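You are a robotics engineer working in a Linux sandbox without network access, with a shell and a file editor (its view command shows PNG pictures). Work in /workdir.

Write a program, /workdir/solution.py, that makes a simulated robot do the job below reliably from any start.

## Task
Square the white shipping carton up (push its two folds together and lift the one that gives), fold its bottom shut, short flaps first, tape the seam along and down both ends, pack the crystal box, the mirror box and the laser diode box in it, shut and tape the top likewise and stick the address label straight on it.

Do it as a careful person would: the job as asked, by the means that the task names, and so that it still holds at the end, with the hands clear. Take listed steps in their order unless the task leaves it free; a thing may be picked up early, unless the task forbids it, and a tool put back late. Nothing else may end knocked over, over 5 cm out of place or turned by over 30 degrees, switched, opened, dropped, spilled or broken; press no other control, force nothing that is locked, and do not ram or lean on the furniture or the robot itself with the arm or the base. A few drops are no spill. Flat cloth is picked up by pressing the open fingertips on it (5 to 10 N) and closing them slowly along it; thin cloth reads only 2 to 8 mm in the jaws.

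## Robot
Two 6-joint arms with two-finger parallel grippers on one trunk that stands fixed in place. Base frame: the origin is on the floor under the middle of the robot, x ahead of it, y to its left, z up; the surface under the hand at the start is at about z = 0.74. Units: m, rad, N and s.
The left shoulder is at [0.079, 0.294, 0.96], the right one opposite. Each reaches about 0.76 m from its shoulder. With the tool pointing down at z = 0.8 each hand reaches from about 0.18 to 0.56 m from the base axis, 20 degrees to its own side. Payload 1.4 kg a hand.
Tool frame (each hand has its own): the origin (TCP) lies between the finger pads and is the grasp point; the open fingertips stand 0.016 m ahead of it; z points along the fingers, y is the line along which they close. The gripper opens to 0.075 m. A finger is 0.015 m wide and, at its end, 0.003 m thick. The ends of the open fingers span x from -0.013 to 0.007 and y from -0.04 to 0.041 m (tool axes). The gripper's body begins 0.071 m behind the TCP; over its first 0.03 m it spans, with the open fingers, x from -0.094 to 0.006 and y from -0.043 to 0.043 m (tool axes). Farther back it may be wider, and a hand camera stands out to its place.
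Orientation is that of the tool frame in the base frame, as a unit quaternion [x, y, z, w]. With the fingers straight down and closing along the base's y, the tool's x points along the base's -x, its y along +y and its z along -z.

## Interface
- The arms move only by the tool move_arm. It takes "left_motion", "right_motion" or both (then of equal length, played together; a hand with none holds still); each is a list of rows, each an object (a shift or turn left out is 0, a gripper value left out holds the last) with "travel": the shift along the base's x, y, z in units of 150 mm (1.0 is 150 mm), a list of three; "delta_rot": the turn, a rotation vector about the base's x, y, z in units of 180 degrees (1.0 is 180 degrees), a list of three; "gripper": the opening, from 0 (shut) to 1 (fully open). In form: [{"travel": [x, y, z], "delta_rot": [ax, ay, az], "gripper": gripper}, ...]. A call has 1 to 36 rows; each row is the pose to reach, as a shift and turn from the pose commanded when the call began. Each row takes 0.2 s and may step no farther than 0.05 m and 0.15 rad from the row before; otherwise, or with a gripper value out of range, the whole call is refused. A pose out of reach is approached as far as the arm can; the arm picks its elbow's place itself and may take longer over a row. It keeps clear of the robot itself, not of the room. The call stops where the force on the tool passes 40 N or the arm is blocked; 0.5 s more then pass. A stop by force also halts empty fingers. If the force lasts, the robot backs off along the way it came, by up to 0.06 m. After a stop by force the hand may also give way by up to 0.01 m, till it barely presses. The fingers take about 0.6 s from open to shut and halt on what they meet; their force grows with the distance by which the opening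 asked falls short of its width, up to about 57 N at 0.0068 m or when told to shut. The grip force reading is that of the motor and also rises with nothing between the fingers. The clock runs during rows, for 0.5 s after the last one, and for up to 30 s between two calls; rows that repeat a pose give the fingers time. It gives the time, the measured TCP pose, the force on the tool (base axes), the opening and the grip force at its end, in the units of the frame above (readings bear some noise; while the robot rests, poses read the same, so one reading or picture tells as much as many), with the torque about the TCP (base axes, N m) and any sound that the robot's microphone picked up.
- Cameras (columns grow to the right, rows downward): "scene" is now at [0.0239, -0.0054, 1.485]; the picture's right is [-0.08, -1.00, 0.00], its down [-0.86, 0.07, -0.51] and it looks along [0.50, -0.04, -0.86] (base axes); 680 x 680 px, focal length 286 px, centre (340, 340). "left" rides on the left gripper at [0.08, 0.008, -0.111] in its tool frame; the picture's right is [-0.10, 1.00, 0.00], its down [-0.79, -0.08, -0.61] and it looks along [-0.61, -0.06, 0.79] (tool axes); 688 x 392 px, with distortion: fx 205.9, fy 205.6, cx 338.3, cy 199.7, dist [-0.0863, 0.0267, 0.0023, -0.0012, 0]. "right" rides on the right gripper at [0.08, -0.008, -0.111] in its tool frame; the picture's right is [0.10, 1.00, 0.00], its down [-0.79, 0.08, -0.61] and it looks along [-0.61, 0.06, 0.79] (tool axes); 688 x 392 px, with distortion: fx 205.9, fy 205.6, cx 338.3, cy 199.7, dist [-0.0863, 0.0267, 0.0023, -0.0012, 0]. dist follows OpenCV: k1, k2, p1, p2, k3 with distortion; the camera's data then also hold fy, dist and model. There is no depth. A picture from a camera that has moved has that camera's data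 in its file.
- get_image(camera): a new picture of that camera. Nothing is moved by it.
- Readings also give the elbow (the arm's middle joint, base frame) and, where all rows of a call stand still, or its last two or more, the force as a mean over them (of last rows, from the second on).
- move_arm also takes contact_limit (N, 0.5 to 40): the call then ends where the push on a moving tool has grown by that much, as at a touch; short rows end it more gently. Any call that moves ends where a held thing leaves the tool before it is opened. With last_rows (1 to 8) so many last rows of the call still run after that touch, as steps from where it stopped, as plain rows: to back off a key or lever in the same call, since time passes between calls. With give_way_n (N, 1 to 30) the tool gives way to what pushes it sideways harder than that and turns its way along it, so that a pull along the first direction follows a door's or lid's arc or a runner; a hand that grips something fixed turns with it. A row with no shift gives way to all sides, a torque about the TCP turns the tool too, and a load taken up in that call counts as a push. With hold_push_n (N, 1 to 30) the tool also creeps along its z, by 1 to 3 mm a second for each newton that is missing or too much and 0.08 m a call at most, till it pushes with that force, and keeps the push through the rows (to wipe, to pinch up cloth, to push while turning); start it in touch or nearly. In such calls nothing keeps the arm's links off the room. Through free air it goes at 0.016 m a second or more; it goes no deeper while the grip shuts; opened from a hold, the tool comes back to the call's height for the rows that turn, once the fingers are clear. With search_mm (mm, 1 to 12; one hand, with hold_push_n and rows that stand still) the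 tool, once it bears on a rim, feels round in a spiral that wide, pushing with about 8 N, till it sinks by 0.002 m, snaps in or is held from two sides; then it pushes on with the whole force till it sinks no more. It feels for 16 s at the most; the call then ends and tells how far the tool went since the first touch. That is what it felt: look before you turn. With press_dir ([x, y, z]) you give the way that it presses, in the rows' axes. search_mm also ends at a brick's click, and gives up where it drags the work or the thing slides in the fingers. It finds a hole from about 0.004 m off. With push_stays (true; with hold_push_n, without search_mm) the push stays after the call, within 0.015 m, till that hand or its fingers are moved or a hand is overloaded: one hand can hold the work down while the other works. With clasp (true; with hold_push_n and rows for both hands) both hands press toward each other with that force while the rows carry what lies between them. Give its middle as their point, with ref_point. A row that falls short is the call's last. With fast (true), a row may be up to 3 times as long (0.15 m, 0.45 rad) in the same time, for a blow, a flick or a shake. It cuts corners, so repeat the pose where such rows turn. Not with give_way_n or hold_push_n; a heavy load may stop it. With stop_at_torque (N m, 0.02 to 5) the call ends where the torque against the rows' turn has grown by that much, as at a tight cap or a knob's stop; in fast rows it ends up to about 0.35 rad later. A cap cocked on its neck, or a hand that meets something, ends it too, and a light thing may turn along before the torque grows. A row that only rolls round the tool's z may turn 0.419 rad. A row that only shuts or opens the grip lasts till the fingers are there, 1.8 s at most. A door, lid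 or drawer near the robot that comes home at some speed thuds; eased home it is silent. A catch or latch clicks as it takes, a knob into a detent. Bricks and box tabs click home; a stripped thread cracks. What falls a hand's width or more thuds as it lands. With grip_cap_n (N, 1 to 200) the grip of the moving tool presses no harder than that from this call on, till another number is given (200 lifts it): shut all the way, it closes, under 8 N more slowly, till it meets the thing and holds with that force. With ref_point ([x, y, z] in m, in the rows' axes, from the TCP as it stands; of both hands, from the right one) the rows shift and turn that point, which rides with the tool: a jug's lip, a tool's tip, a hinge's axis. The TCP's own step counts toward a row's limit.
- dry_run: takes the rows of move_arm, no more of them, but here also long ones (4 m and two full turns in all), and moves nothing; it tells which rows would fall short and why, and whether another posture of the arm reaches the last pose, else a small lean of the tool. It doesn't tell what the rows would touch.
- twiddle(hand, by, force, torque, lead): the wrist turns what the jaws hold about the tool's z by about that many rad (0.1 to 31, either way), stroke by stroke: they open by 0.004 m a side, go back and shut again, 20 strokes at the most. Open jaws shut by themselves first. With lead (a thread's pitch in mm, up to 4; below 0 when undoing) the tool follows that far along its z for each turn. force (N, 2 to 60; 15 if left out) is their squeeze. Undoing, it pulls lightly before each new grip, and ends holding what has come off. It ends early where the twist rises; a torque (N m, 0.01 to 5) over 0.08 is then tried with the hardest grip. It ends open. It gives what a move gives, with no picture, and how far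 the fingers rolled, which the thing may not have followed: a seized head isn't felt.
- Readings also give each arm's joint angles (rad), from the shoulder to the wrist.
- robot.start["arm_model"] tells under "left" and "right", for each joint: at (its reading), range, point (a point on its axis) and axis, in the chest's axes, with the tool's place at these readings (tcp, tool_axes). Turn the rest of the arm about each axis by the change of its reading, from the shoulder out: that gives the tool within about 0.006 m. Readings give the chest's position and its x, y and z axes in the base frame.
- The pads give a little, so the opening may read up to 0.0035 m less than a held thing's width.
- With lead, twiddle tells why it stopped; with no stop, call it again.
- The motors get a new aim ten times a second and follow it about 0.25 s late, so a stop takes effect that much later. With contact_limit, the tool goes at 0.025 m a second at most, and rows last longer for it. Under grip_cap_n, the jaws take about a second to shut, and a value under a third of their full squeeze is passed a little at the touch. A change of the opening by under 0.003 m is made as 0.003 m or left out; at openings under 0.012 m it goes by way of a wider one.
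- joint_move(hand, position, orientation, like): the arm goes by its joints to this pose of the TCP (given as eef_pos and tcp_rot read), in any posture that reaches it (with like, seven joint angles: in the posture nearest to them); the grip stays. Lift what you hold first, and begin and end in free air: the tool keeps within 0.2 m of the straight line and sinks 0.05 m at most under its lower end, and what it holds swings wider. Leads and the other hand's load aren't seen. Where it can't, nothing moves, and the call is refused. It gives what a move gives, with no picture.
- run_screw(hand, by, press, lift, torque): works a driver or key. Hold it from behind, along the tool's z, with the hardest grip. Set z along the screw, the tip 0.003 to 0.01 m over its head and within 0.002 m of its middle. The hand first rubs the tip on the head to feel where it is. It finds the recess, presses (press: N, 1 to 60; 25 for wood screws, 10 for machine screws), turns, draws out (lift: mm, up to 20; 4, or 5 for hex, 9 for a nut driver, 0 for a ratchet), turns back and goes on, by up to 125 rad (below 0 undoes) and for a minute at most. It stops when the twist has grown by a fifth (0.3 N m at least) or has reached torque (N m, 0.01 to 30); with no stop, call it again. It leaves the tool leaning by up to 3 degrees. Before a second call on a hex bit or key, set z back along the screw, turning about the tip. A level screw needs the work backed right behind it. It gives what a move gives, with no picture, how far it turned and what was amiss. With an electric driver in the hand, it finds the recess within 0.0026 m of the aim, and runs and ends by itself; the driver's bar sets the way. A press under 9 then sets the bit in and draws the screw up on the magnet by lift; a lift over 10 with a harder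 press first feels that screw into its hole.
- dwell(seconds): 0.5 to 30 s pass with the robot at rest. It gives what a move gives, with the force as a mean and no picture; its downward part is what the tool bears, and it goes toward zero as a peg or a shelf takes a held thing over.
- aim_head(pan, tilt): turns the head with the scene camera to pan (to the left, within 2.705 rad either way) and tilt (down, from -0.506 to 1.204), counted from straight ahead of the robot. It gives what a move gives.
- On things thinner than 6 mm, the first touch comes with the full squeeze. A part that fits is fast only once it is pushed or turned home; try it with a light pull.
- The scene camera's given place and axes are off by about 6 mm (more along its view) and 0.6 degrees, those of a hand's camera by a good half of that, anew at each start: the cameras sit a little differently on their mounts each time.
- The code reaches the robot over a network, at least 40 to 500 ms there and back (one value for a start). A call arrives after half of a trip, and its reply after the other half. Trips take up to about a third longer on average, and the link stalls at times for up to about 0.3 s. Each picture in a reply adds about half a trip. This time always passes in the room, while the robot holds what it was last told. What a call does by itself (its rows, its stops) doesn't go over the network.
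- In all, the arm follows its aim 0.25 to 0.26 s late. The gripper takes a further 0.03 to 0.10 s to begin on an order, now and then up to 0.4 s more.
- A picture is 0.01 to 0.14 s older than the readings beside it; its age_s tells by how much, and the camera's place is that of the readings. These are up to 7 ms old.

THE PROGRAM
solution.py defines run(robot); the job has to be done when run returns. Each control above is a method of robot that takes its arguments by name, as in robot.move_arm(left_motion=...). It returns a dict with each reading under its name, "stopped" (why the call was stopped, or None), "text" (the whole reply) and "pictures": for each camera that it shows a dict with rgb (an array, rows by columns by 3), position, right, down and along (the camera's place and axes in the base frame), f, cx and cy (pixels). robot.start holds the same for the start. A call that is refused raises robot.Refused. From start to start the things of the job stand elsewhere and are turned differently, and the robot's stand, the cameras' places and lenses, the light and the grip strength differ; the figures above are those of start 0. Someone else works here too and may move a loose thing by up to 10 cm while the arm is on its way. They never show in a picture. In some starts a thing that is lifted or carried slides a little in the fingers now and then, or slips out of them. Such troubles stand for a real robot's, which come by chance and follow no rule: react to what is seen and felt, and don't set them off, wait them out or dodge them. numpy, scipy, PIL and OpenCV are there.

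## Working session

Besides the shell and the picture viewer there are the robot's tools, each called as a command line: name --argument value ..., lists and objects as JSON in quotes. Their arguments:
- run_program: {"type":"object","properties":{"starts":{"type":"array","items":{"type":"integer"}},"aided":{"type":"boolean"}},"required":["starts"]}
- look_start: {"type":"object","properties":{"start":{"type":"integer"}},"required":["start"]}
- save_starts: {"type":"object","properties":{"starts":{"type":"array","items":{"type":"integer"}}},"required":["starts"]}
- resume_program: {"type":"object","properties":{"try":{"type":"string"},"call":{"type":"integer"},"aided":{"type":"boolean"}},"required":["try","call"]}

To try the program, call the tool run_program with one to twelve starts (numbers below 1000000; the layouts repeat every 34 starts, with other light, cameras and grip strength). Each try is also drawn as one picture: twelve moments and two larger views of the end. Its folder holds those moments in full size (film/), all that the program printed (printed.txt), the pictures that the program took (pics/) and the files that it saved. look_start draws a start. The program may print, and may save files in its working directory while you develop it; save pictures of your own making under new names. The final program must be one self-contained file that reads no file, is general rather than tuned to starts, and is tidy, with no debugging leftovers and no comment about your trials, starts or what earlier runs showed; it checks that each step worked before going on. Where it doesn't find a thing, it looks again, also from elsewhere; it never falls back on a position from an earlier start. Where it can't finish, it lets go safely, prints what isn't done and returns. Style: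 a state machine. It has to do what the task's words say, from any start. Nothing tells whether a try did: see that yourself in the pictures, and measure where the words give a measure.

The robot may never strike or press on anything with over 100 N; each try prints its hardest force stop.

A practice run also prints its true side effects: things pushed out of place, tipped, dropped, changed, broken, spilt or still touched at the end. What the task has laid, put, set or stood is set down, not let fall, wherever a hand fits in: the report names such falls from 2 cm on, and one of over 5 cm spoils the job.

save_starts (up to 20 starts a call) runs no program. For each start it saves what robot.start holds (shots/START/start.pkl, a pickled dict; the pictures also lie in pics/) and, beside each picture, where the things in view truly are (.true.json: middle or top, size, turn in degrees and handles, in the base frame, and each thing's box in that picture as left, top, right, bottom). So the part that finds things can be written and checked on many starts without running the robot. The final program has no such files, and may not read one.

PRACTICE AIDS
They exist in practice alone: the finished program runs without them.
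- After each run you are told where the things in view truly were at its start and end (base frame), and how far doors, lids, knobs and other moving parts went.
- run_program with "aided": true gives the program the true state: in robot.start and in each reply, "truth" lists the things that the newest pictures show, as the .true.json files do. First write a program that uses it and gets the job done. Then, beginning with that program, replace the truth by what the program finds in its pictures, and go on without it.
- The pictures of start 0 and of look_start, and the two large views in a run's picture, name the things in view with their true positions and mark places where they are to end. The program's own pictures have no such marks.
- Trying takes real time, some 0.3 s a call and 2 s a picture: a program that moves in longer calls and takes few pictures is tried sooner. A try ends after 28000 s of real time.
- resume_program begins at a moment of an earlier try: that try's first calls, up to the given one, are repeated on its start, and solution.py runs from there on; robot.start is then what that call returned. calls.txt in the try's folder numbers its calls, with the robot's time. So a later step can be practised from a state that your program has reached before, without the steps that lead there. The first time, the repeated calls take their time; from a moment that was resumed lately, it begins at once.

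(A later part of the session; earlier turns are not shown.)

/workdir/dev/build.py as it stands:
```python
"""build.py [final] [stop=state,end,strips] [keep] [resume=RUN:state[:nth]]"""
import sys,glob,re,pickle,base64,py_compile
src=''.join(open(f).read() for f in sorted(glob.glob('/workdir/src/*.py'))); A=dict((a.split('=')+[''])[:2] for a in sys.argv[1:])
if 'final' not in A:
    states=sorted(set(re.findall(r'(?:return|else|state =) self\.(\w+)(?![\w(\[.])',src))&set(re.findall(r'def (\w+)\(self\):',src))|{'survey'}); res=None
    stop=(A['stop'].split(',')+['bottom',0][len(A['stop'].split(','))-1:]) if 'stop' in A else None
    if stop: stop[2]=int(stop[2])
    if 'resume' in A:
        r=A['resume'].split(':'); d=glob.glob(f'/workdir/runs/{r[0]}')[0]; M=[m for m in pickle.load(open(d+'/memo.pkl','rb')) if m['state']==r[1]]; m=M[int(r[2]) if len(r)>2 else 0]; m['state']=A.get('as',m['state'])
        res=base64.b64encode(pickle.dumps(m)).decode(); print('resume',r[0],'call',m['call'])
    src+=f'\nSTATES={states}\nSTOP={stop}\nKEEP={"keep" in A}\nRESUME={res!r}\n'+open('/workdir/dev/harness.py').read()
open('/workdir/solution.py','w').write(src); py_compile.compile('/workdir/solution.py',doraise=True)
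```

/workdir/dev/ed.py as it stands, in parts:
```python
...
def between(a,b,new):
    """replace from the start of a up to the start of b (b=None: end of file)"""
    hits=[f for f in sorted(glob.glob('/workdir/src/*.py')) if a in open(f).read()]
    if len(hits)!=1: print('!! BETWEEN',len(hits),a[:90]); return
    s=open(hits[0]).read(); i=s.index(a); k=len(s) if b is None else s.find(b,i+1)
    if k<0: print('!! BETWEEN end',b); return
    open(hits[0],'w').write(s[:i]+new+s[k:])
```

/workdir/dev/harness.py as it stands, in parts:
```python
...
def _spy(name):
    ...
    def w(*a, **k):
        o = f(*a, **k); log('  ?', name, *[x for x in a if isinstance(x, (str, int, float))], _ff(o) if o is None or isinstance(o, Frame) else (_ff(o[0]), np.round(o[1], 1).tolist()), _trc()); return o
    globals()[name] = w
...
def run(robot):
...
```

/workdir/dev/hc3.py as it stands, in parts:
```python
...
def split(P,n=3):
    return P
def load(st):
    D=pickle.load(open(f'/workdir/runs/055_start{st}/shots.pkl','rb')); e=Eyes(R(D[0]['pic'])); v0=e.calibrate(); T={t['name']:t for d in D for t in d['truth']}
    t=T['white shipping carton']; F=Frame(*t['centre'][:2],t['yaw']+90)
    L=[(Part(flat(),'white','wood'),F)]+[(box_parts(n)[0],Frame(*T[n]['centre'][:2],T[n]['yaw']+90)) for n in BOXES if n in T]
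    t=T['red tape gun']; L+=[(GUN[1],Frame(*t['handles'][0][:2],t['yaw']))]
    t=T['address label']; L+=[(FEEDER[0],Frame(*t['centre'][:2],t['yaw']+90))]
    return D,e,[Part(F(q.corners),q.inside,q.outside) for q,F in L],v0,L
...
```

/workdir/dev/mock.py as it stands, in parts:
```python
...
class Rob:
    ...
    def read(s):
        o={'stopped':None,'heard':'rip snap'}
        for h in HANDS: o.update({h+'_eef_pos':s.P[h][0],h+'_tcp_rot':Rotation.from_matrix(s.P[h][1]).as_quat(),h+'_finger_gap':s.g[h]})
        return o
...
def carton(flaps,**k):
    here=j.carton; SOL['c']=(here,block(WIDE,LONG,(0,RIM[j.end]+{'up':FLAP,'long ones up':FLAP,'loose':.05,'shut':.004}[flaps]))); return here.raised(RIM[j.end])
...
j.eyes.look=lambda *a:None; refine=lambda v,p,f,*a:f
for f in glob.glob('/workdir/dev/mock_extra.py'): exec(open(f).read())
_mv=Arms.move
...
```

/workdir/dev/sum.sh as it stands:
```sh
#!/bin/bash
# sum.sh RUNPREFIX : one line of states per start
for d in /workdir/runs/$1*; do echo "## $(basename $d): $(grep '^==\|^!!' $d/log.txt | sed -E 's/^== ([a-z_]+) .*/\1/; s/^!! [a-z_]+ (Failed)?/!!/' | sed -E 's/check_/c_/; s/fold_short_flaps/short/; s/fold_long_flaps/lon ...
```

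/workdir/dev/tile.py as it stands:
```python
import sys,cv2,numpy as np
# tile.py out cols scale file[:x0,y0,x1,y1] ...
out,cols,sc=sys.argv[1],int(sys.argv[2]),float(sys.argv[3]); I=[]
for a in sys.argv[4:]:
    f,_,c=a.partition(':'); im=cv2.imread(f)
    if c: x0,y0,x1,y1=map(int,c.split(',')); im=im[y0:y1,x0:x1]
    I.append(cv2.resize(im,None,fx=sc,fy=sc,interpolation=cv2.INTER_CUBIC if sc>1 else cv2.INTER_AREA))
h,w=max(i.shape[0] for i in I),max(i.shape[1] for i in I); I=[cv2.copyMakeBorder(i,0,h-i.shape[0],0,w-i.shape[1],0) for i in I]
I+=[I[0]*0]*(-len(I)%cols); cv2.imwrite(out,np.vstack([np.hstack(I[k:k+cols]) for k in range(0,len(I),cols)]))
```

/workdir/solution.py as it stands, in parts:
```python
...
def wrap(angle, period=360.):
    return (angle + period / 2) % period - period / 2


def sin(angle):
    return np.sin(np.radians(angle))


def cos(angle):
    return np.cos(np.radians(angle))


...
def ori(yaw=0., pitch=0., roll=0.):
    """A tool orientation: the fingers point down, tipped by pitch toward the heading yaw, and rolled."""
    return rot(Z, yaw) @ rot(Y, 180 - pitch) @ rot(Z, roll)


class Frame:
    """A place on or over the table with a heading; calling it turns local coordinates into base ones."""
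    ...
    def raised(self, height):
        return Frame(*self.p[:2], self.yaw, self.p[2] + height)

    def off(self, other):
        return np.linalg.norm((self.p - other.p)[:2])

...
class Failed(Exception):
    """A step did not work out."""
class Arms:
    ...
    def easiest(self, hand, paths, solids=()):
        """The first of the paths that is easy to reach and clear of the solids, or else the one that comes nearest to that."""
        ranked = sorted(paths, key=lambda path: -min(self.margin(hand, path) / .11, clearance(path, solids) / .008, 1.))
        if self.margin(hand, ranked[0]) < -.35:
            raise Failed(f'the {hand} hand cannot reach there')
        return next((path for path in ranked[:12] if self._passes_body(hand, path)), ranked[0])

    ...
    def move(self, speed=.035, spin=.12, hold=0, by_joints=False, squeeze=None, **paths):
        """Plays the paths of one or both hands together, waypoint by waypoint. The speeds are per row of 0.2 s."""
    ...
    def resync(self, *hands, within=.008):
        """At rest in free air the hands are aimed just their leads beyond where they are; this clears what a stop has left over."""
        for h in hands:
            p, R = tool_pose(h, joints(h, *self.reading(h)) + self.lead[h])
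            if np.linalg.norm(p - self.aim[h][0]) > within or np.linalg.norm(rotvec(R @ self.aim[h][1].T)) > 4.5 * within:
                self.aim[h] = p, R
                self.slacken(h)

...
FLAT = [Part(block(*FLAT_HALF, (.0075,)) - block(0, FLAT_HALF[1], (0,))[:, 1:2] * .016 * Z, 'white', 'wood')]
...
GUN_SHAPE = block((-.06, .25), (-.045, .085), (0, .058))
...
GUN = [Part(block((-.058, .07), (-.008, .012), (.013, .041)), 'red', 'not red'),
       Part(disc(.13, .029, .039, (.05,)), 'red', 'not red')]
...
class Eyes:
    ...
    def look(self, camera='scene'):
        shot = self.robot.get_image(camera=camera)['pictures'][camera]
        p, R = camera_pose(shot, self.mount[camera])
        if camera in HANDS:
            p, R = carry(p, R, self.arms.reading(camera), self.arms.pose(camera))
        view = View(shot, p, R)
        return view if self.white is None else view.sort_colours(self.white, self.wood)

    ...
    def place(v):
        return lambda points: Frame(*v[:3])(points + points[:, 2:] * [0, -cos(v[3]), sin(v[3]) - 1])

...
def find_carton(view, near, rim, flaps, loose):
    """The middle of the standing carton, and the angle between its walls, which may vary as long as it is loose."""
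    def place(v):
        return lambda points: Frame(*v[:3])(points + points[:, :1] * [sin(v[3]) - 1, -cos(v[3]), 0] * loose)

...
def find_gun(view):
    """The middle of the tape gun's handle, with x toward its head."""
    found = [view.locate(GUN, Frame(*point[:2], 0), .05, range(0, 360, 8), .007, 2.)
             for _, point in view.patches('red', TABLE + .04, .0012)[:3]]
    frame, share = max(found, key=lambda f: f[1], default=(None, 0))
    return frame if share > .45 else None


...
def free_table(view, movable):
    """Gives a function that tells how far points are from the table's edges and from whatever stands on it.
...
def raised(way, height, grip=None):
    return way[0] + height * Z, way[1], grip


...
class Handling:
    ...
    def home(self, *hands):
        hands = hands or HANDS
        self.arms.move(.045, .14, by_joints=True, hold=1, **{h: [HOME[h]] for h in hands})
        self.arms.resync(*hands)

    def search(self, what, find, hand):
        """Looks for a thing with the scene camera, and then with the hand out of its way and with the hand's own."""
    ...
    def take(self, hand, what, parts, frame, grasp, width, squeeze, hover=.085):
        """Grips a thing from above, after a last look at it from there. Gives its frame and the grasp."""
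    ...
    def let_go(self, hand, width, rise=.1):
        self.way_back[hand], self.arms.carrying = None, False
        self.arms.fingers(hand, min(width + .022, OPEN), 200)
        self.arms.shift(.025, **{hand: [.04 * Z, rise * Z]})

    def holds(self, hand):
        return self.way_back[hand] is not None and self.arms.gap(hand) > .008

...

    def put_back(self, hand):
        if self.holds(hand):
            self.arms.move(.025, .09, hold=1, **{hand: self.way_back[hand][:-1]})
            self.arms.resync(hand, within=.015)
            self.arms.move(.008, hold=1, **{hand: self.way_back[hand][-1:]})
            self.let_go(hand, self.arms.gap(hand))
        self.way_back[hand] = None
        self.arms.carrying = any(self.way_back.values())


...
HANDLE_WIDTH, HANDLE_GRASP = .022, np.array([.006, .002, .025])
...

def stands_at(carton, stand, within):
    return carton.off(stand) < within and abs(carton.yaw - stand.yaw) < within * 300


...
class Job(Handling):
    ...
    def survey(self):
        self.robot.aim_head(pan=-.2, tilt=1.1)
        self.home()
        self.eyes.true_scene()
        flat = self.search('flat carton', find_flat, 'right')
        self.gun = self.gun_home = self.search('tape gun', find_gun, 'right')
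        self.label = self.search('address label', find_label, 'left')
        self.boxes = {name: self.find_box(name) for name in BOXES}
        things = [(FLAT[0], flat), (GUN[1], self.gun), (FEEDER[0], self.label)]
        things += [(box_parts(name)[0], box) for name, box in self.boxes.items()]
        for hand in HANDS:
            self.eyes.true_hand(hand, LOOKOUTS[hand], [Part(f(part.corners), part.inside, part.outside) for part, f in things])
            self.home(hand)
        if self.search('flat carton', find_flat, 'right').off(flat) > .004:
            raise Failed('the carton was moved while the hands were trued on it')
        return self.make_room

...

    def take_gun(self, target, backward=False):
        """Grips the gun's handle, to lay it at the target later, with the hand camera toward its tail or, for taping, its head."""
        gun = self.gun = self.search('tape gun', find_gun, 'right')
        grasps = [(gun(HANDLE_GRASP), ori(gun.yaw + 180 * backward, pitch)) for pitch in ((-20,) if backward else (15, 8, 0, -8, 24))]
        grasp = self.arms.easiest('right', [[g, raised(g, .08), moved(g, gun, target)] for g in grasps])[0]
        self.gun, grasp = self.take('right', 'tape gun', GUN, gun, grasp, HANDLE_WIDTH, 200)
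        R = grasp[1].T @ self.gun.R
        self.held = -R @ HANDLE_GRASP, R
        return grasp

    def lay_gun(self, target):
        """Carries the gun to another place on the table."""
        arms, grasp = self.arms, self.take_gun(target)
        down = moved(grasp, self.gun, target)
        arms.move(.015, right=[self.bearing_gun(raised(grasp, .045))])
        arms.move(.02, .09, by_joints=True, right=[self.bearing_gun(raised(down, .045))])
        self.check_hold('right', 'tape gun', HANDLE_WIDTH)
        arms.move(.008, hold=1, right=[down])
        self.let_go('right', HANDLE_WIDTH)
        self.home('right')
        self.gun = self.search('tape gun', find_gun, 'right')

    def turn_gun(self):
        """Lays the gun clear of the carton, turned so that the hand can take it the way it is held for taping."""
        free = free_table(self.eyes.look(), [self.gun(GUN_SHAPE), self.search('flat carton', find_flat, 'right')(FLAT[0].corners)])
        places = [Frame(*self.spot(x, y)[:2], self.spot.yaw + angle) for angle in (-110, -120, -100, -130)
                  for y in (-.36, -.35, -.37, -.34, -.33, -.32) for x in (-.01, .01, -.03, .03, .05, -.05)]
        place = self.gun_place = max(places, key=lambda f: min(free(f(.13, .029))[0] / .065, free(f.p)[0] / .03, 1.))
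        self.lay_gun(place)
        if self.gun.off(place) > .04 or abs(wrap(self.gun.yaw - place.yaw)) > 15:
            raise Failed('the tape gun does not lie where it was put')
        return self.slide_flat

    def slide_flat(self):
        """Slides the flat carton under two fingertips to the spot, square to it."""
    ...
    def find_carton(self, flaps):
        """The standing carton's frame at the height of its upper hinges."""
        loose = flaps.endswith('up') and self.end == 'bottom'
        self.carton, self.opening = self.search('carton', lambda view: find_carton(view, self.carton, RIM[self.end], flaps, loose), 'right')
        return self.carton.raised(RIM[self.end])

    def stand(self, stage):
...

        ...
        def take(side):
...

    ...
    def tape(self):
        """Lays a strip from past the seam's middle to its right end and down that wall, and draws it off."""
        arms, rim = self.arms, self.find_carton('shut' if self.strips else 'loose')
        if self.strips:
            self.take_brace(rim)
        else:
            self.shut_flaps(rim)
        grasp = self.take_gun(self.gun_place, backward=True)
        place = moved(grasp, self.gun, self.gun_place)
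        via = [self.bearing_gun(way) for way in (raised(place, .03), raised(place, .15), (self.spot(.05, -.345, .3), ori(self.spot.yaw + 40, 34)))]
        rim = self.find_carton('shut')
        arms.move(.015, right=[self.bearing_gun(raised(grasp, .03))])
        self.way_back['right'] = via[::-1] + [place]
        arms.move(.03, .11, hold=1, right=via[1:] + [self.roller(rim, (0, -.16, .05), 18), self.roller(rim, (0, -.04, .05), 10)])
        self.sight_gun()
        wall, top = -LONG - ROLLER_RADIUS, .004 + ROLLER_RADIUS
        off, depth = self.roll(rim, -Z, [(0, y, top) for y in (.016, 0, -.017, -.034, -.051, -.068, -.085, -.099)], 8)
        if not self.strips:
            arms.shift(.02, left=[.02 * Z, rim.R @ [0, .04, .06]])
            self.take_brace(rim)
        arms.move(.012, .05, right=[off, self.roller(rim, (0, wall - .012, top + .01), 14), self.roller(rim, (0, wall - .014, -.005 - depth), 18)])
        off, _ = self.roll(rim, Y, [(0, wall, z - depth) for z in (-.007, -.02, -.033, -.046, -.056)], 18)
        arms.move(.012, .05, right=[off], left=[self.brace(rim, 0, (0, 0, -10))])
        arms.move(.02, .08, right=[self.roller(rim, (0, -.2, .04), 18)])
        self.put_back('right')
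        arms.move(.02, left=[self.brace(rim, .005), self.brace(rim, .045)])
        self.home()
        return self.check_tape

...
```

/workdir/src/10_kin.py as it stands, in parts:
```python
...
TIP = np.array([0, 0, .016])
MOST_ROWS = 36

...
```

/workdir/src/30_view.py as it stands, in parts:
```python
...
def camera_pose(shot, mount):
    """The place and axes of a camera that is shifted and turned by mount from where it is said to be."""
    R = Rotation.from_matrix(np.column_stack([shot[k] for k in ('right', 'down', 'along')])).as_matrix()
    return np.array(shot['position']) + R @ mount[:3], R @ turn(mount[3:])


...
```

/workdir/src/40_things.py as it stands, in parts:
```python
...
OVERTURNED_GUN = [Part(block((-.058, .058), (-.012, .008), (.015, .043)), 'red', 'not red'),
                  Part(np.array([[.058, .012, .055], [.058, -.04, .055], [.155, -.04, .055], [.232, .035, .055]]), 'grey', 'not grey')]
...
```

View /tmp/a.png

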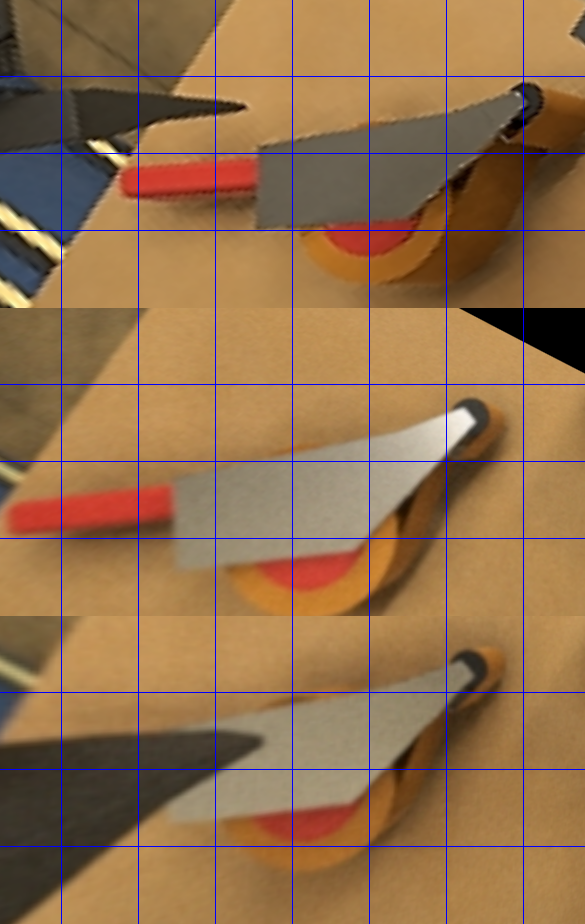

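```bash
cd /workdir; python3 - <<'E'
import sys; sys.path.insert(0,'dev'); from ed import *
sub("self.gun = self.gun_home = self.search('tape gun', find_gun, 'right')","self.gun_home = self.find_gun()")
sub("""    def take_gun(self, target, backward=False):""","""    def find_gun(self):
        for _ in range(3):
            self.gun, parts = self.search('tape gun', find_gun, 'right')
            if parts is GUN:
                return self.gun
            self.turn_gun_over()
        raise Failed('the tape gun stays on its wrong side')

    def gun_places(self, angles, *movable):
        \"\"\"Places for the gun beside the carton, each with how well its roll, its handle and its nose are on bare table.\"\"\"
        free = free_table(self.eyes.look(), [self.gun(GUN_SHAPE), self.gun(GUN_SHAPE * [1, -1, 1]), *movable])
        places = [Frame(*self.spot(x, y)[:2], self.spot.yaw + angle) for angle in angles
                  for y in (-.36, -.35, -.37, -.34, -.33, -.32) for x in (-.01, .01, -.03, .03, .05, -.05)]
        return [(f, np.minimum(free(f([[.13, .029, 0], [0, 0, 0], [.25, 0, 0]])) / [.065, .03, .04], 1.)) for f in places]

    def turn_gun_over(self):
        \"\"\"Lifts the fallen gun's handle in a light grip till the gun hangs from it, and lays it down on its other side.\"\"\"
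        arms, gun = self.arms, self.gun
        places = sorted(self.gun_places((-110, -130, -90, -150, -70, -170)), key=lambda place: -place[1].min())
        grasps = [(gun(-.02, 0, .027), ori(gun.yaw + angle, pitch)) for pitch in (0, 15, -15, 28, -28) for angle in (0, 180)]
        grasp = arms.easiest('right', [[g, raised(g, .08)] for g in grasps])[0]
        facing = -np.sign(grasp[1][:, 1] @ gun.R[:, 1])
        path = arms.easiest('right', [[(f(.25 - .27 * sin(a), 0, z + .27 * cos(a)), ori(f.yaw + 90 * (1 - facing), facing * pitch))
                                       for a, z, pitch in ((35, .1, 20), (20, .06, 35), (20, .022, 35), (40, .022, 30), (60, .025, 25), (75, .027, 20), (90, .028, 15))]
                                      for f, room in places if room.min() > .9 * places[0][1].min()])
        _, grasp = self.take('right', 'tape gun', OVERTURNED_GUN, gun, grasp, HANDLE_WIDTH, 7)
        arms.move(.015, right=[raised(grasp, .08)])
        arms.move(.015, .08, by_joints=True, hold=2, right=path[:1])
        self.way_back['right'] = path[3:]
        arms.move(.012, .06, hold=1, right=path[1:])
        self.let_go('right', HANDLE_WIDTH)
        self.home('right')

    def take_gun(self, target, backward=False):""")
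sub("        gun = self.gun = self.search('tape gun', find_gun, 'right')\n","        gun = self.find_gun()\n")
sub("""        self.home('right')
        self.gun = self.search('tape gun', find_gun, 'right')
""","""        self.home('right')
""")
between("        free = free_table(self.eyes.look(), [self.gun(GUN_SHAPE), self.search('flat","        return self.slide_flat\n\n    def slide_flat","""        places = self.gun_places((-110, -120, -100, -130), self.search('flat carton', find_flat, 'right')(FLAT[0].corners))
        self.gun_place = max(places, key=lambda place: place[1][:2].min())[0]
        self.park_gun()
""")
sub("""    def turn_gun(self):""","""    def park_gun(self):
        for _ in range(3):
            if stands_at(self.find_gun(), self.gun_place, .04):
                return
            self.lay_gun(self.gun_place)
        raise Failed('the tape gun does not lie where it was put')

    def turn_gun(self):""")
sub("""def stands_at(carton, stand, within):
    return carton.off(stand) < within and abs(carton.yaw - stand.yaw) < within * 300""","""def stands_at(thing, place, within):
    return thing.off(place) < within and abs(wrap(thing.yaw - place.yaw)) < within * 300""")
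sub("""        arms, rim = self.arms, self.find_carton('shut' if self.strips else 'loose')
        if self.strips:""","""        self.park_gun()
        arms, rim = self.arms, self.find_carton('shut' if self.strips else 'loose')
        if self.strips:""")
sub("""        self.gun = self.search('tape gun', find_gun, 'right')
        if self.gun.off(self.gun_home) < .02 and abs(wrap(self.gun.yaw - self.gun_home.yaw)) < 7:
""","""        if stands_at(self.find_gun(), self.gun_home, .022):
""")
sub("""    def put_back(self, hand):
        if self.holds(hand):
            self.arms.move(.025, .09, hold=1, **{hand: self.way_back[hand][:-1]})
            self.arms.resync(hand, within=.015)
""","""    def put_back(self, hand, after_stop=True):
        if self.holds(hand):
            self.arms.move(.025, .09, hold=1, **{hand: self.way_back[hand][:-1]})
            if after_stop:
                self.arms.resync(hand, within=.015)
""")
sub("        self.put_back('right')\n","        self.put_back('right', after_stop=False)\n")
s=open('dev/harness.py').read()
s=s.replace("np.round(o[1], 1).tolist())","np.round(o[1], 1).tolist() if np.isscalar(o[1]) else o[1] is GUN)")
open('dev/harness.py','w').write(s)
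E
grep -n "find_gun" src/*.py | cut -c1-140; python3 dev/build.py resume=111_start126:tape:4 stop=return_gun,top; sed -i 's/^MOST_ROWS = 36/MOST_ROWS = 8/' solution.py
```

```text
src/40_things.py:169:def find_gun(view):
src/62_setup.py:33:        self.gun_home = self.find_gun()
src/62_setup.py:91:    def find_gun(self):
src/62_setup.py:93:            self.gun, parts = self.search('tape gun', find_gun, 'right')
src/62_setup.py:126:        gun = self.find_gun()
src/62_setup.py:147:            if stands_at(self.find_gun(), self.gun_place, .04):
src/64_tape.py:199:        if stands_at(self.find_gun(), self.gun_home, .022):
resume 111_start126 call 562
```

resume_program --try "111_start126" --call 562 --aided true

```text
start 126: the program ran to its end; ended at 1305 s after 130 calls; force stops 0; side effects: none; picture: runs/116_start126/film.png
truly, at the start (base frame, m): white shipping carton middle [0.319, 0.002, 0.742], turned -69.0 degrees; crystal box middle [0.339, 0.307, 0.757], turned 72.0 degrees; white shipping carton inside top [0.277, -0.013, 0.818], turned -69.0 degrees; mirror box middle [0.391, 0.2, 0.757], turned -175.0 degrees; laser diode box middle [0.228, 0.179, 0.755], turned 152.0 degrees; address label middle [0.49, 0.161, 0.815], turned -76.0 degrees; white shipping carton left bottom flap middle [0.227, 0.005, 0.748], turned to 0.0 degrees (shut 90.0, open 0.0); white shipping carton left wall middle [0.307, 0.035, 0.748], turned to 2.0 degrees (shut 90.0, open 0.0); white shipping carton front bottom flap middle [0.236, -0.029, 0.742], turned to 0.0 degrees (shut 90.0, open 0.0); white shipping carton left top flap middle [0.386, 0.065, 0.748], turned to 0.0 degrees (shut 90.0, open 0.0); white shipping carton back bottom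 flap middle [0.289, -0.169, 0.751], turned to 0.0 degrees (shut 90.0, open 0.0); white shipping carton back wall middle [0.372, -0.138, 0.751], turned to 178.0 degrees (shut 90.0, open 0.0); white shipping carton front top flap middle [0.402, 0.034, 0.742], turned to 0.0 degrees (shut 90.0, open 0.0); white shipping carton back top flap middle [0.455, -0.107, 0.751], turned to 0.0 degrees (shut 90.0, open 0.0); label feeder middle [0.516, 0.167, 0.777], turned -76.0 degrees
truly, at the end (base frame, m): white shipping carton middle [0.532, -0.071, 0.792], turned -92.0 degrees; address label middle [0.49, 0.161, 0.815], turned -76.0 degrees; red tape gun middle [0.382, -0.563, 0.769], turned -111.0 degrees; label feeder middle [0.516, 0.167, 0.777], turned -76.0 degrees; white shipping carton left wall middle [0.46, 0.045, 0.792], turned to 90.9 degrees (shut 90.0, open 0.0); white shipping carton left top flap middle [0.457, 0.007, 0.839], turned to 90.0 degrees (shut 90.0, open 0.0); white shipping carton right wall middle [0.451, -0.178, 0.792], turned to 90.9 degrees (shut 90.0, open 0.0); white shipping carton back top flap middle [0.417, -0.064, 0.843], turned to 90.3 degrees (shut 90.0, open 0.0); white shipping carton right top flap middle [0.453, -0.14, 0.839], turned to 90.0 degrees (shut 90.0, open 0.0); white shipping carton back wall middle [0.379, -0.062, 0.792], turned to 89.1 degrees (shut 90.0, open 0.0)
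truly, parts that move: white shipping carton left bottom flap turns from 90 (shut) to 0 (open) degrees: 0 at the start, 0 to 0 on the way, 0 at the end; white shipping carton left wall turns from 90 (shut) to 0 (open) degrees: 2 at the start, 2 to 90.9 on the way, 90.9 at the end; white shipping carton front bottom flap turns from 90 (shut) to 0 (open) degrees: 0 at the start, 0 to 0 on the way, 0 at the end; white shipping carton left top flap turns from 90 (shut) to 0 (open) degrees: 0 at the start, 0 to 90 on the way, 90 at the end; white shipping carton back bottom flap turns from 90 (shut) to 0 (open) degrees: 0 at the start, 0 to 0 on the way, 0 at the end; white shipping carton back wall turns from 90 (shut) to 0 (open) degrees: 178 at the start, 89.1 to 178 on the way, 89.1 at the end; white shipping carton front top flap turns from 90 (shut) to 0 (open) degrees: 0 at the start, 0 to 90.3 on the way, 90.2 at the end; white shipping carton back top flap turns from 90 (shut) to 0 (open) degrees: 0 at the start, 0 to 90.3 on the way, 90.3 at the end
tape: the tape gun is not in the fingers
ease_off: the arm was stopped (right hand out of reach, approached as far as the arm can)
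The job is at its end.
```

```bash
cd /workdir; sed -E 's/ +/ /g; s/\|.*//' runs/116*/log.txt | cut -c1-150 | head -50
```

```text
== tape top call 562 t 1102 
 ? find_gun ('(0.415,-0.395,139.1)', False) T(0.603,-0.135,-4.0)
 H 1105.3 [ 0.436 -0.244 0.953] [ 53. -106. 182.] [0.357, -0.323, 0.767] 176 0.0748 0.0 
 565 [1105] take:839<turn_gun_over:1079 r e[6,160,42] a18 F[5,-26,-22] g75 m26 LAG181 
 H 1106.5 [ 0.436 -0.244 0.906] [ 39. -108. 137.] [0.357, -0.323, 0.767] 176 0.0748 0.1 
 566 [1106] take:840<turn_gun_over:1079 r e[6,160,45] a18 F[6,-26,-24] g75 m36 LAG182 
 ? refine (0.419,-0.388,141.8) T(0.603,-0.135,-4.0)
 H 1109.0 [ 0.441 -0.238 0.863] [ 31. -119. 92.] [0.357, -0.323, 0.767] 176 0.051 0.1 
 568 [1109] take:845<turn_gun_over:1079 r e[7,159,86] a18 F[10,-26,-44] g51 m52 LAG195 
 H 1115.1 [ 0.456 -0.226 0.863] [ 33. -144. 81.] [0.357, -0.323, 0.767] 176 0.0059 4.1 
 569 [1115] take:846<turn_gun_over:1079 r e[21,170,85] a18 F[11,-26,-41] g6 m52 LAG206 
!! tape Failed('the tape gun is not in the fingers')
 H 1117.5 [ 0.462 -0.182 0.864] [ 13. -165. 114.] [0.357, -0.323, 0.767] 176 0.0 11.0 
 H 1119.8 [ 0.467 -0.096 0.886] [ -44. -227. 156.] [0.357, -0.323, 0.767] 176 0.0 10.9 
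 H 1121.4 [ 0.462 -0.051 0.909] [ -71. -251. 193.] [0.357, -0.323, 0.767] 176 0.0 10.7 
 572 [1121] ease_off:867<recover:1632 r e[11,163,50] a17 F[12,-23,-20] g0 m47 LAG181 
 H 1122.9 [ 0.463 -0.051 0.908] [ -71. -252. 191.] [0.357, -0.323, 0.767] 176 0.0119 0.1 
 573 [1123] ease_off:870<recover:1632 r e[12,164,49] a17 F[12,-23,-19] g12 m47 LAG181 
 ODD {'right hand out of reach, approached as far as the arm can': 'row 2 (row 2: joint 4 at its end (1 is at the shoulder); short by 0.006 m and 0.0 
 H 1124.1 [ 0.494 -0.013 0.921] [-100. -310. 179.] [0.357, -0.323, 0.767] 176 0.0119 0.2 
 574 [1124] ease_off:872<recover:1632 r e[0,0,0] a0 F[0,0,0] g12 m7 
 OOR right row 2 (row 2: joint 4 at its end (1 is at the shoulder); short by 0.006 m and 0.0 rad) [([0.494, -0.013, 0.921], [0.67, 0.97, 0.0, 0.65, 1.
 H 1126.4 [ 0.49 -0.229 0.96 ] [ 94. -137. 190.] [0.357, -0.323, 0.767] 176 0.0119 0.1 
 H 1128.7 [ 0.283 -0.495 1.01 ] [102. 218. 189.] [0.357, -0.323, 0.767] 176 0.0119 0.0 
 H 1130.1 [ 0.187 -0.522 1.008] [ 34. 294. 198.] [0.357, -0.323, 0.767] 176 0.0119 0.0 
 577 [1130] home:821<recover:1632 r e[-22,-18,-3] a7 F[4,4,3] g12 m16 
 H 1131.0 [ 0.186 -0.522 1.008] [ 33. 294. 197.] [0.357, -0.323, 0.767] 176 0.0119 0.1 
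 578 [1131] ease_off:867<recover:1632 l e[0,0,0] a0 F[0,0,0] g72 m19 
 H 1132.2 [ 0.186 -0.522 1.008] [ 33. 294. 197.] [0.357, -0.323, 0.767] 176 0.0119 0.0 
 579 [1132] ease_off:870<recover:1632 l e[0,0,-1] a0 F[0,0,1] g75 m19 
 H 1134.5 [ 0.186 -0.522 1.008] [ 33. 294. 197.] [0.357, -0.323, 0.767] 176 0.0119 0.0 
 580 [1134] ease_off:872<recover:1632 l e[-1,1,-5] a9 F[0,0,3] g75 m-6 
 H 1135.8 [ 0.186 -0.522 1.008] [ 33. 294. 197.] [0.357, -0.323, 0.767] 176 0.0119 0.0 
 581 [1136] home:821<recover:1632 l e[0,-1,1] a1 F[0,0,-1] g75 m11 
== check_tape top call 581 t 1136 
 ? find_carton 0.103 loose False ('(0.455,-0.068,-2.6)', 90.0) T(0.607,-0.078,-3.0)
 H 1138.6 [ 0.328 -0.462 0.954] [ -0. 138. 190.] [0.357, -0.323, 0.767] 176 0.0745 0.0 
 H 1140.8 [ 0.428 -0.316 0.898] [94. 69. 92.] [0.357, -0.323, 0.767] 176 0.0745 0.0 
 H 1142.0 [ 0.44 -0.269 0.887] [121. 80. 56.] [0.357, -0.323, 0.767] 176 0.0745 0.1 
 586 [1142] check_tape:1461 r e[1,-1,1] a0 F[0,0,-1] g74 m44 
 H 1144.5 [ 0.341 -0.438 0.947] [ 18. 102. 188.] [0.357, -0.323, 0.767] 176 0.0745 0.0 
 H 1146.8 [ 0.21 -0.503 1.007] [ 53. 239. 227.] [0.357, -0.323, 0.767] 176 0.0745 0.0 
 589 [1147] home:821<check_tape:1463 r e[0,0,-3] a1 F[0,0,2] g74 m16 
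 taped 0.1666666716337204 0.0
== tape top call 589 t 1147 
 ? find_gun ('(0.412,-0.393,139.3)', False) T(0.607,-0.078,-3.0)
 H 1149.8 [ 0.426 -0.416 0.906] [125. 28. 127.] [0.357, -0.323, 0.767] 176 0.0745 0.1 
 592 [1150] take:839<turn_gun_over:1079 r e[0,1,-2] a1 F[0,0,1] g74 m26 
 H 1151.0 [ 0.426 -0.417 0.858] [121. 30. 80.] [0.357, -0.323, 0.767] 176 0.0745 0.1 
 593 [1151] take:840<turn_gun_over:1079 r e[0,-1,1] a1 F[0,0,0] g74 m37 
```

```bash
cd /workdir; sed -E 's/ +/ /g; s/\|.*//' runs/116*/log.txt | cut -c1-150 | sed -n '51,100p'; dev/sum.sh 116
```

```text
 ? refine (0.411,-0.394,140.3) T(0.607,-0.078,-3.0)
 H 1153.5 [ 0.424 -0.418 0.774] [111. 35. -5.] [0.357, -0.323, 0.767] 176 0.0516 0.0 
 595 [1154] take:845<turn_gun_over:1079 r e[1,-1,1] a1 F[0,0,-1] g52 m53 
 H 1156.6 [ 0.423 -0.418 0.771] [109. 36. -7.] [0.357, -0.323, 0.767] 176 0.0224 4.6 
 596 [1157] take:846<turn_gun_over:1079 r e[-1,-1,-1] a0 F[0,0,1] g22 m53 
 H 1158.4 [ 0.422 -0.418 0.842] [109. 31. 33.] [0.357, -0.329, 0.8] 165 0.0224 6.5 
 597 [1158] turn_gun_over:1080<find_gun:1059 r e[-2,-1,-10] a1 F[0,0,4] g22 m38 H[102,18,38] gf6 
 H 1160.7 [ 0.426 -0.476 0.937] [105. 28. 68.] [0.39, -0.392, 0.847] 141 0.0227 7.3 
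 H 1162.9 [ 0.399 -0.522 1.033] [ 49. 24. 131.] [0.421, -0.512, 0.893] 90 0.0219 4.4 
 H 1164.4 [ 0.386 -0.528 1.056] [ 51. 23. 131.] [0.41, -0.522, 0.916] 89 0.0219 4.7 
 600 [1164] turn_gun_over:1081<find_gun:1059 r e[-1,2,-17] a3 F[0,0,7] g22 m9 H[24,18,126] gf5 
 H 1166.6 [ 0.402 -0.582 1.038] [ 76. 26. 125.] [0.431, -0.586, 0.892] 84 0.0221 5.5 
 H 1169.4 [ 0.384 -0.535 1.008] [ 34. 14. 134.] [0.42, -0.582, 0.882] 65 0.0232 5.2 
 H 1171.6 [ 0.358 -0.466 0.93 ] [-46. 10. 122.] [0.406, -0.556, 0.847] 38 0.0232 4.3 
 H 1173.9 [ 0.344 -0.425 0.847] [-89. 8. 88.] [0.396, -0.53, 0.804] 17 0.0232 5.4 
 H 1175.9 [ 0.344 -0.416 0.778] [-108. 10. 49.] [0.399, -0.521, 0.769] 0 0.0232 5.8 
 605 [1176] turn_gun_over:1083<find_gun:1059 r e[-6,0,-2] a1 F[0,0,1] g23 m43 H[-122,10,31] gf6 
 H 1177.3 [ 0.346 -0.416 0.778] [-107. 9. 49.] [0.399, -0.521, 0.769] 0 0.0443 0.1 
 606 [1177] let_go:858<turn_gun_over:1084 r e[-4,0,-2] a1 F[0,0,1] g44 m43 
 H 1179.0 [ 0.346 -0.416 0.875] [-74. 4. 140.] [0.399, -0.521, 0.769] 0 0.0443 0.1 
 607 [1179] let_go:859<turn_gun_over:1084 r e[-1,1,-4] a0 F[0,0,3] g44 m51 
 H 1181.0 [ 0.208 -0.504 1.005] [-106. 123. 258.] [0.399, -0.521, 0.769] 0 0.0443 0.1 
 608 [1181] home:821<turn_gun_over:1085 r e[-1,0,-5] a0 F[0,0,3] g44 m16 
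 ? find_gun ('(0.355,-0.433,286.1)', True) T(0.607,-0.078,-3.0)
 ? find_gun ('(0.355,-0.433,286.1)', True) T(0.607,-0.078,-3.0)
 H 1183.7 [ 0.354 -0.452 0.913] [-26. 12. 163.] [0.399, -0.521, 0.769] 0 0.0751 0.1 
 611 [1184] take:839<take_gun:1092 r e[-1,-1,0] a0 F[0,0,0] g75 m43 
 H 1185.0 [ 0.355 -0.452 0.865] [-42. 14. 118.] [0.399, -0.521, 0.769] 0 0.0751 0.0 
 612 [1185] take:840<take_gun:1092 r e[0,-1,2] a0 F[0,0,-1] g75 m55 
 ? refine (0.356,-0.439,285.5) T(0.607,-0.078,-3.0)
 H 1187.5 [ 0.356 -0.457 0.778] [-66. 20. 35.] [0.399, -0.521, 0.769] 0 0.0521 0.2 
 614 [1188] take:845<take_gun:1092 r e[1,0,1] a1 F[0,0,-1] g52 m48 
 H 1188.9 [ 0.355 -0.457 0.778] [-67. 22. 35.] [0.4, -0.521, 0.769] 0 0.0219 53.0 
 615 [1189] take:846<take_gun:1092 r e[0,0,0] a1 F[0,0,0] g22 m48 
 H 1190.6 [ 0.356 -0.461 0.817] [-64. 20. 43.] [0.4, -0.526, 0.8] 4 0.0219 52.7 
 616 [1191] lay_gun:1101<park_gun:1112 r e[1,-4,-5] a1 F[0,-1,8] g22 m51 H[-80,17,28] gf53 
 H 1192.6 [ 0.392 -0.485 0.818] [-64. 14. 37.] [0.385, -0.558, 0.804] 4 0.0219 52.5 
 617 [1193] lay_gun:1102<park_gun:1112 r e[-4,-2,-2] a1 F[0,-1,4] g22 m39 H[-79,18,27] gf52 
 H 1194.8 [ 0.391 -0.486 0.779] [-66. 14. 31.] [0.383, -0.559, 0.771] 2 0.0219 53.2 
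 H 1195.7 [ 0.391 -0.486 0.779] [-66. 14. 31.] [0.383, -0.559, 0.771] 2 0.0219 52.7 
 619 [1196] lay_gun:1104<park_gun:1112 r e[-4,-3,4] a2 F[1,0,-3] g22 m39 H[-81,17,22] gf53 
 H 1197.1 [ 0.394 -0.484 0.779] [-68. 12. 32.] [0.384, -0.559, 0.769] 0 0.0437 0.1 
 620 [1197] let_go:858<lay_gun:1105 r e[-1,-2,3] a1 F[0,0,-2] g44 m39 
 H 1198.8 [ 0.394 -0.484 0.874] [-40. 4. 123.] [0.384, -0.559, 0.769] 0 0.0437 0.1 
 621 [1199] let_go:859<lay_gun:1105 r e[-1,1,-5] a0 F[0,0,2] g44 m39 
 H 1201.0 [ 0.229 -0.505 0.995] [-96. 90. 247.] [0.384, -0.559, 0.769] 0 0.0437 0.0 
 H 1202.1 [ 0.209 -0.504 1.007] [-118. 86. 263.] [0.384, -0.559, 0.769] 0 0.0437 0.0 
 623 [1202] home:821<lay_gun:1106 r e[0,-1,-3] a0 F[0,0,2] g44 m16 
 ? find_gun ('(0.398,-0.462,249.4)', True) T(0.607,-0.078,-3.0)
 ? find_carton 0.103 shut False ('(0.454,-0.068,-3.0)', 90.0) T(0.607,-0.078,-3.0)
## 116_start126:  tape !!('the tape gun is not in the fingers') c_tape tape c_tape return_gun
taped 0.17 0.00; taped 1.00 1.00; 
```

```bash
cd /workdir; grep -n "^!! pack" -B12 -A22 runs/111_start43/log.txt | grep -v "ease_off\|home:" | sed -E 's/ +/ /g; s/\|.*//' | cut -c1-150; grep -n "BOXES\[" src/*.py | cut -c1-170
```

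```text
368- 316 [601] draw_carton:1139<carton_at:1122 l e[-2,1,0] a1 F[0,0,0] g3 m43 r e[-2,1,2] a1 F[1,0,-1] g3 m51 
369- 317 [603] draw_carton:1140<carton_at:1122 l e[-6,1,0] a1 F[1,0,-1] g3 m46 r e[-6,1,2] a1 F[1,0,-2] g3 m50 
370- 318 [605] draw_carton:1141<carton_at:1122 l e[-4,0,0] a0 F[1,0,-1] g50 m46 r e[-3,2,2] a1 F[1,0,-1] g50 m50 
371- 319 [606] draw_carton:1142<carton_at:1122 l e[-1,1,-5] a1 F[-1,1,2] g50 m51 r e[0,1,-1] a0 F[0,0,0] g50 m48 
373- ? find_carton 0.103 up False ('(0.389,-0.069,1.8)', 90.0) T(0.236,-0.076,182.0)
374- ? find_box crystal box (0.349,0.254,146.1) T(0.236,-0.076,182.0)
375- 323 [613] take:832<take_box:1013 l e[1,-1,2] a0 F[0,0,-1] g74 m49 
376- 324 [614] take:833<take_box:1013 l e[0,-2,1] a1 F[1,0,-1] g74 m38 
377- ? refine (0.348,0.254,147.1) T(0.236,-0.076,182.0)
378- 326 [617] take:838<take_box:1013 l e[5,4,20] a3 F[8,3,-20] g69 m35 
379- 327 [623] take:839<take_box:1013 l e[17,22,28] a9 F[5,0,-17] g18 m35 
380:!! pack Failed('the crystal box is not in the fingers')
388-== check_packing top call 334 t 635 
389- ? find_carton 0.103 up False ('(0.389,-0.068,1.9)', 90.0) T(0.236,-0.076,182.0)
390- 336 [640] check_packing:1498 l e[2,6,0] a0 F[0,-1,-1] g0 m53 
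391- 338 [642] check_packing:1500 l e[1,-2,1] a1 F[0,0,0] g0 m39 
393-== pack top call 340 t 646 
394- ? find_carton 0.103 up False ('(0.389,-0.069,1.8)', 90.0) T(0.236,-0.076,182.0)
395- ? find_box crystal box (0.358,0.268,159.4) T(0.236,-0.076,182.0)
396- 343 [648] take:832<take_box:1013 l e[-3,-4,1] a0 F[0,1,0] g75 m40 
397- 344 [649] take:833<take_box:1013 l e[1,0,1] a0 F[0,0,-1] g75 m51 
398- ? refine (0.356,0.270,159.6) T(0.236,-0.076,182.0)
399- 346 [652] take:838<take_box:1013 l e[0,0,5] a0 F[1,-1,-4] g72 m50 
400- 347 [655] take:839<take_box:1013 l e[-8,-7,4] a3 F[1,0,-3] g43 m50 
401- 348 [656] pack:1475 l e[-2,-1,-4] a1 F[0,1,3] g43 m51 H[20,4,16] gf11 
402- ? find_carton 0.103 up False ('(0.389,-0.069,1.9)', 90.0) T(0.236,-0.076,182.0)
src/40_things.py:28:    colour, (length, width, height) = BOXES[name]
src/40_things.py:156:    colour, (length, width, height) = BOXES[name]
src/40_things.py:166:    return view.share(BOXES[name][0], carton(spread(WIDE - .005, LONG - .005, (.01, .04)))) > .005
src/62_setup.py:50:        length, width, height = BOXES[name][1]
src/62_setup.py:76:        place, width = places[score.argmax()], BOXES[name][1][1]
src/64_tape.py:162:        arms, (along, halfway, (x, y, pitch, slant)), (_, width, height) = self.arms, PACKING[name], BOXES[name][1]
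```

```bash
cd /workdir; ls runs/111_start43/pics | grep left.png | tr '\n' ' '; python3 - <<'E'
import sys; sys.path.insert(0,'/workdir/dev')
from lib import *
import glob
fs=[f for f in sorted(glob.glob('runs/111_start43/pics/*_left.png')) if 320<int(f.split('/')[-1][:3])<420]
print(fs)
import subprocess; subprocess.run(['python3','dev/tile.py','/tmp/a.png','2','1',fs[0],fs[2]])
for f in (fs[0],fs[2]):
    s=json.load(open(f.replace('png','json'))); print(np.round(s['position'],3),np.round(s['along'],2),np.round(s['right'],2))
E
tail -1 runs/111_start43/log.txt | cut -d'{' -f2
```

```text
000_left.png 012_left.png 015_left.png 017_left.png 020_left.png 022_left.png 362_left.png 374_left.png 382_left.png 396_left.png 404_left.png 418_left.png 427_left.png 441_left.png 674_left.png ['runs/111_start43/pics/362_left.png', 'runs/111_start43/pics/374_left.png', 'runs/111_start43/pics/382_left.png', 'runs/111_start43/pics/396_left.png', 'runs/111_start43/pics/404_left.png', 'runs/111_start43/pics/418_left.png']
[0.26  0.292 0.937] [ 0.75 -0.41 -0.52] [0.62 0.71 0.33]
[0.287 0.34  0.932] [ 0.7  -0.53 -0.48] [ 0.46  0.84 -0.27]
'left': [0.3, 1.4, -0.7, 1.3, 1.5, -1.5, 1.8, -5.3, 1.0], 'right': [-0.5, -0.4, 1.7, 3.8, 1.2, -0.8, 26.0, -1.2, -5.4]}
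```

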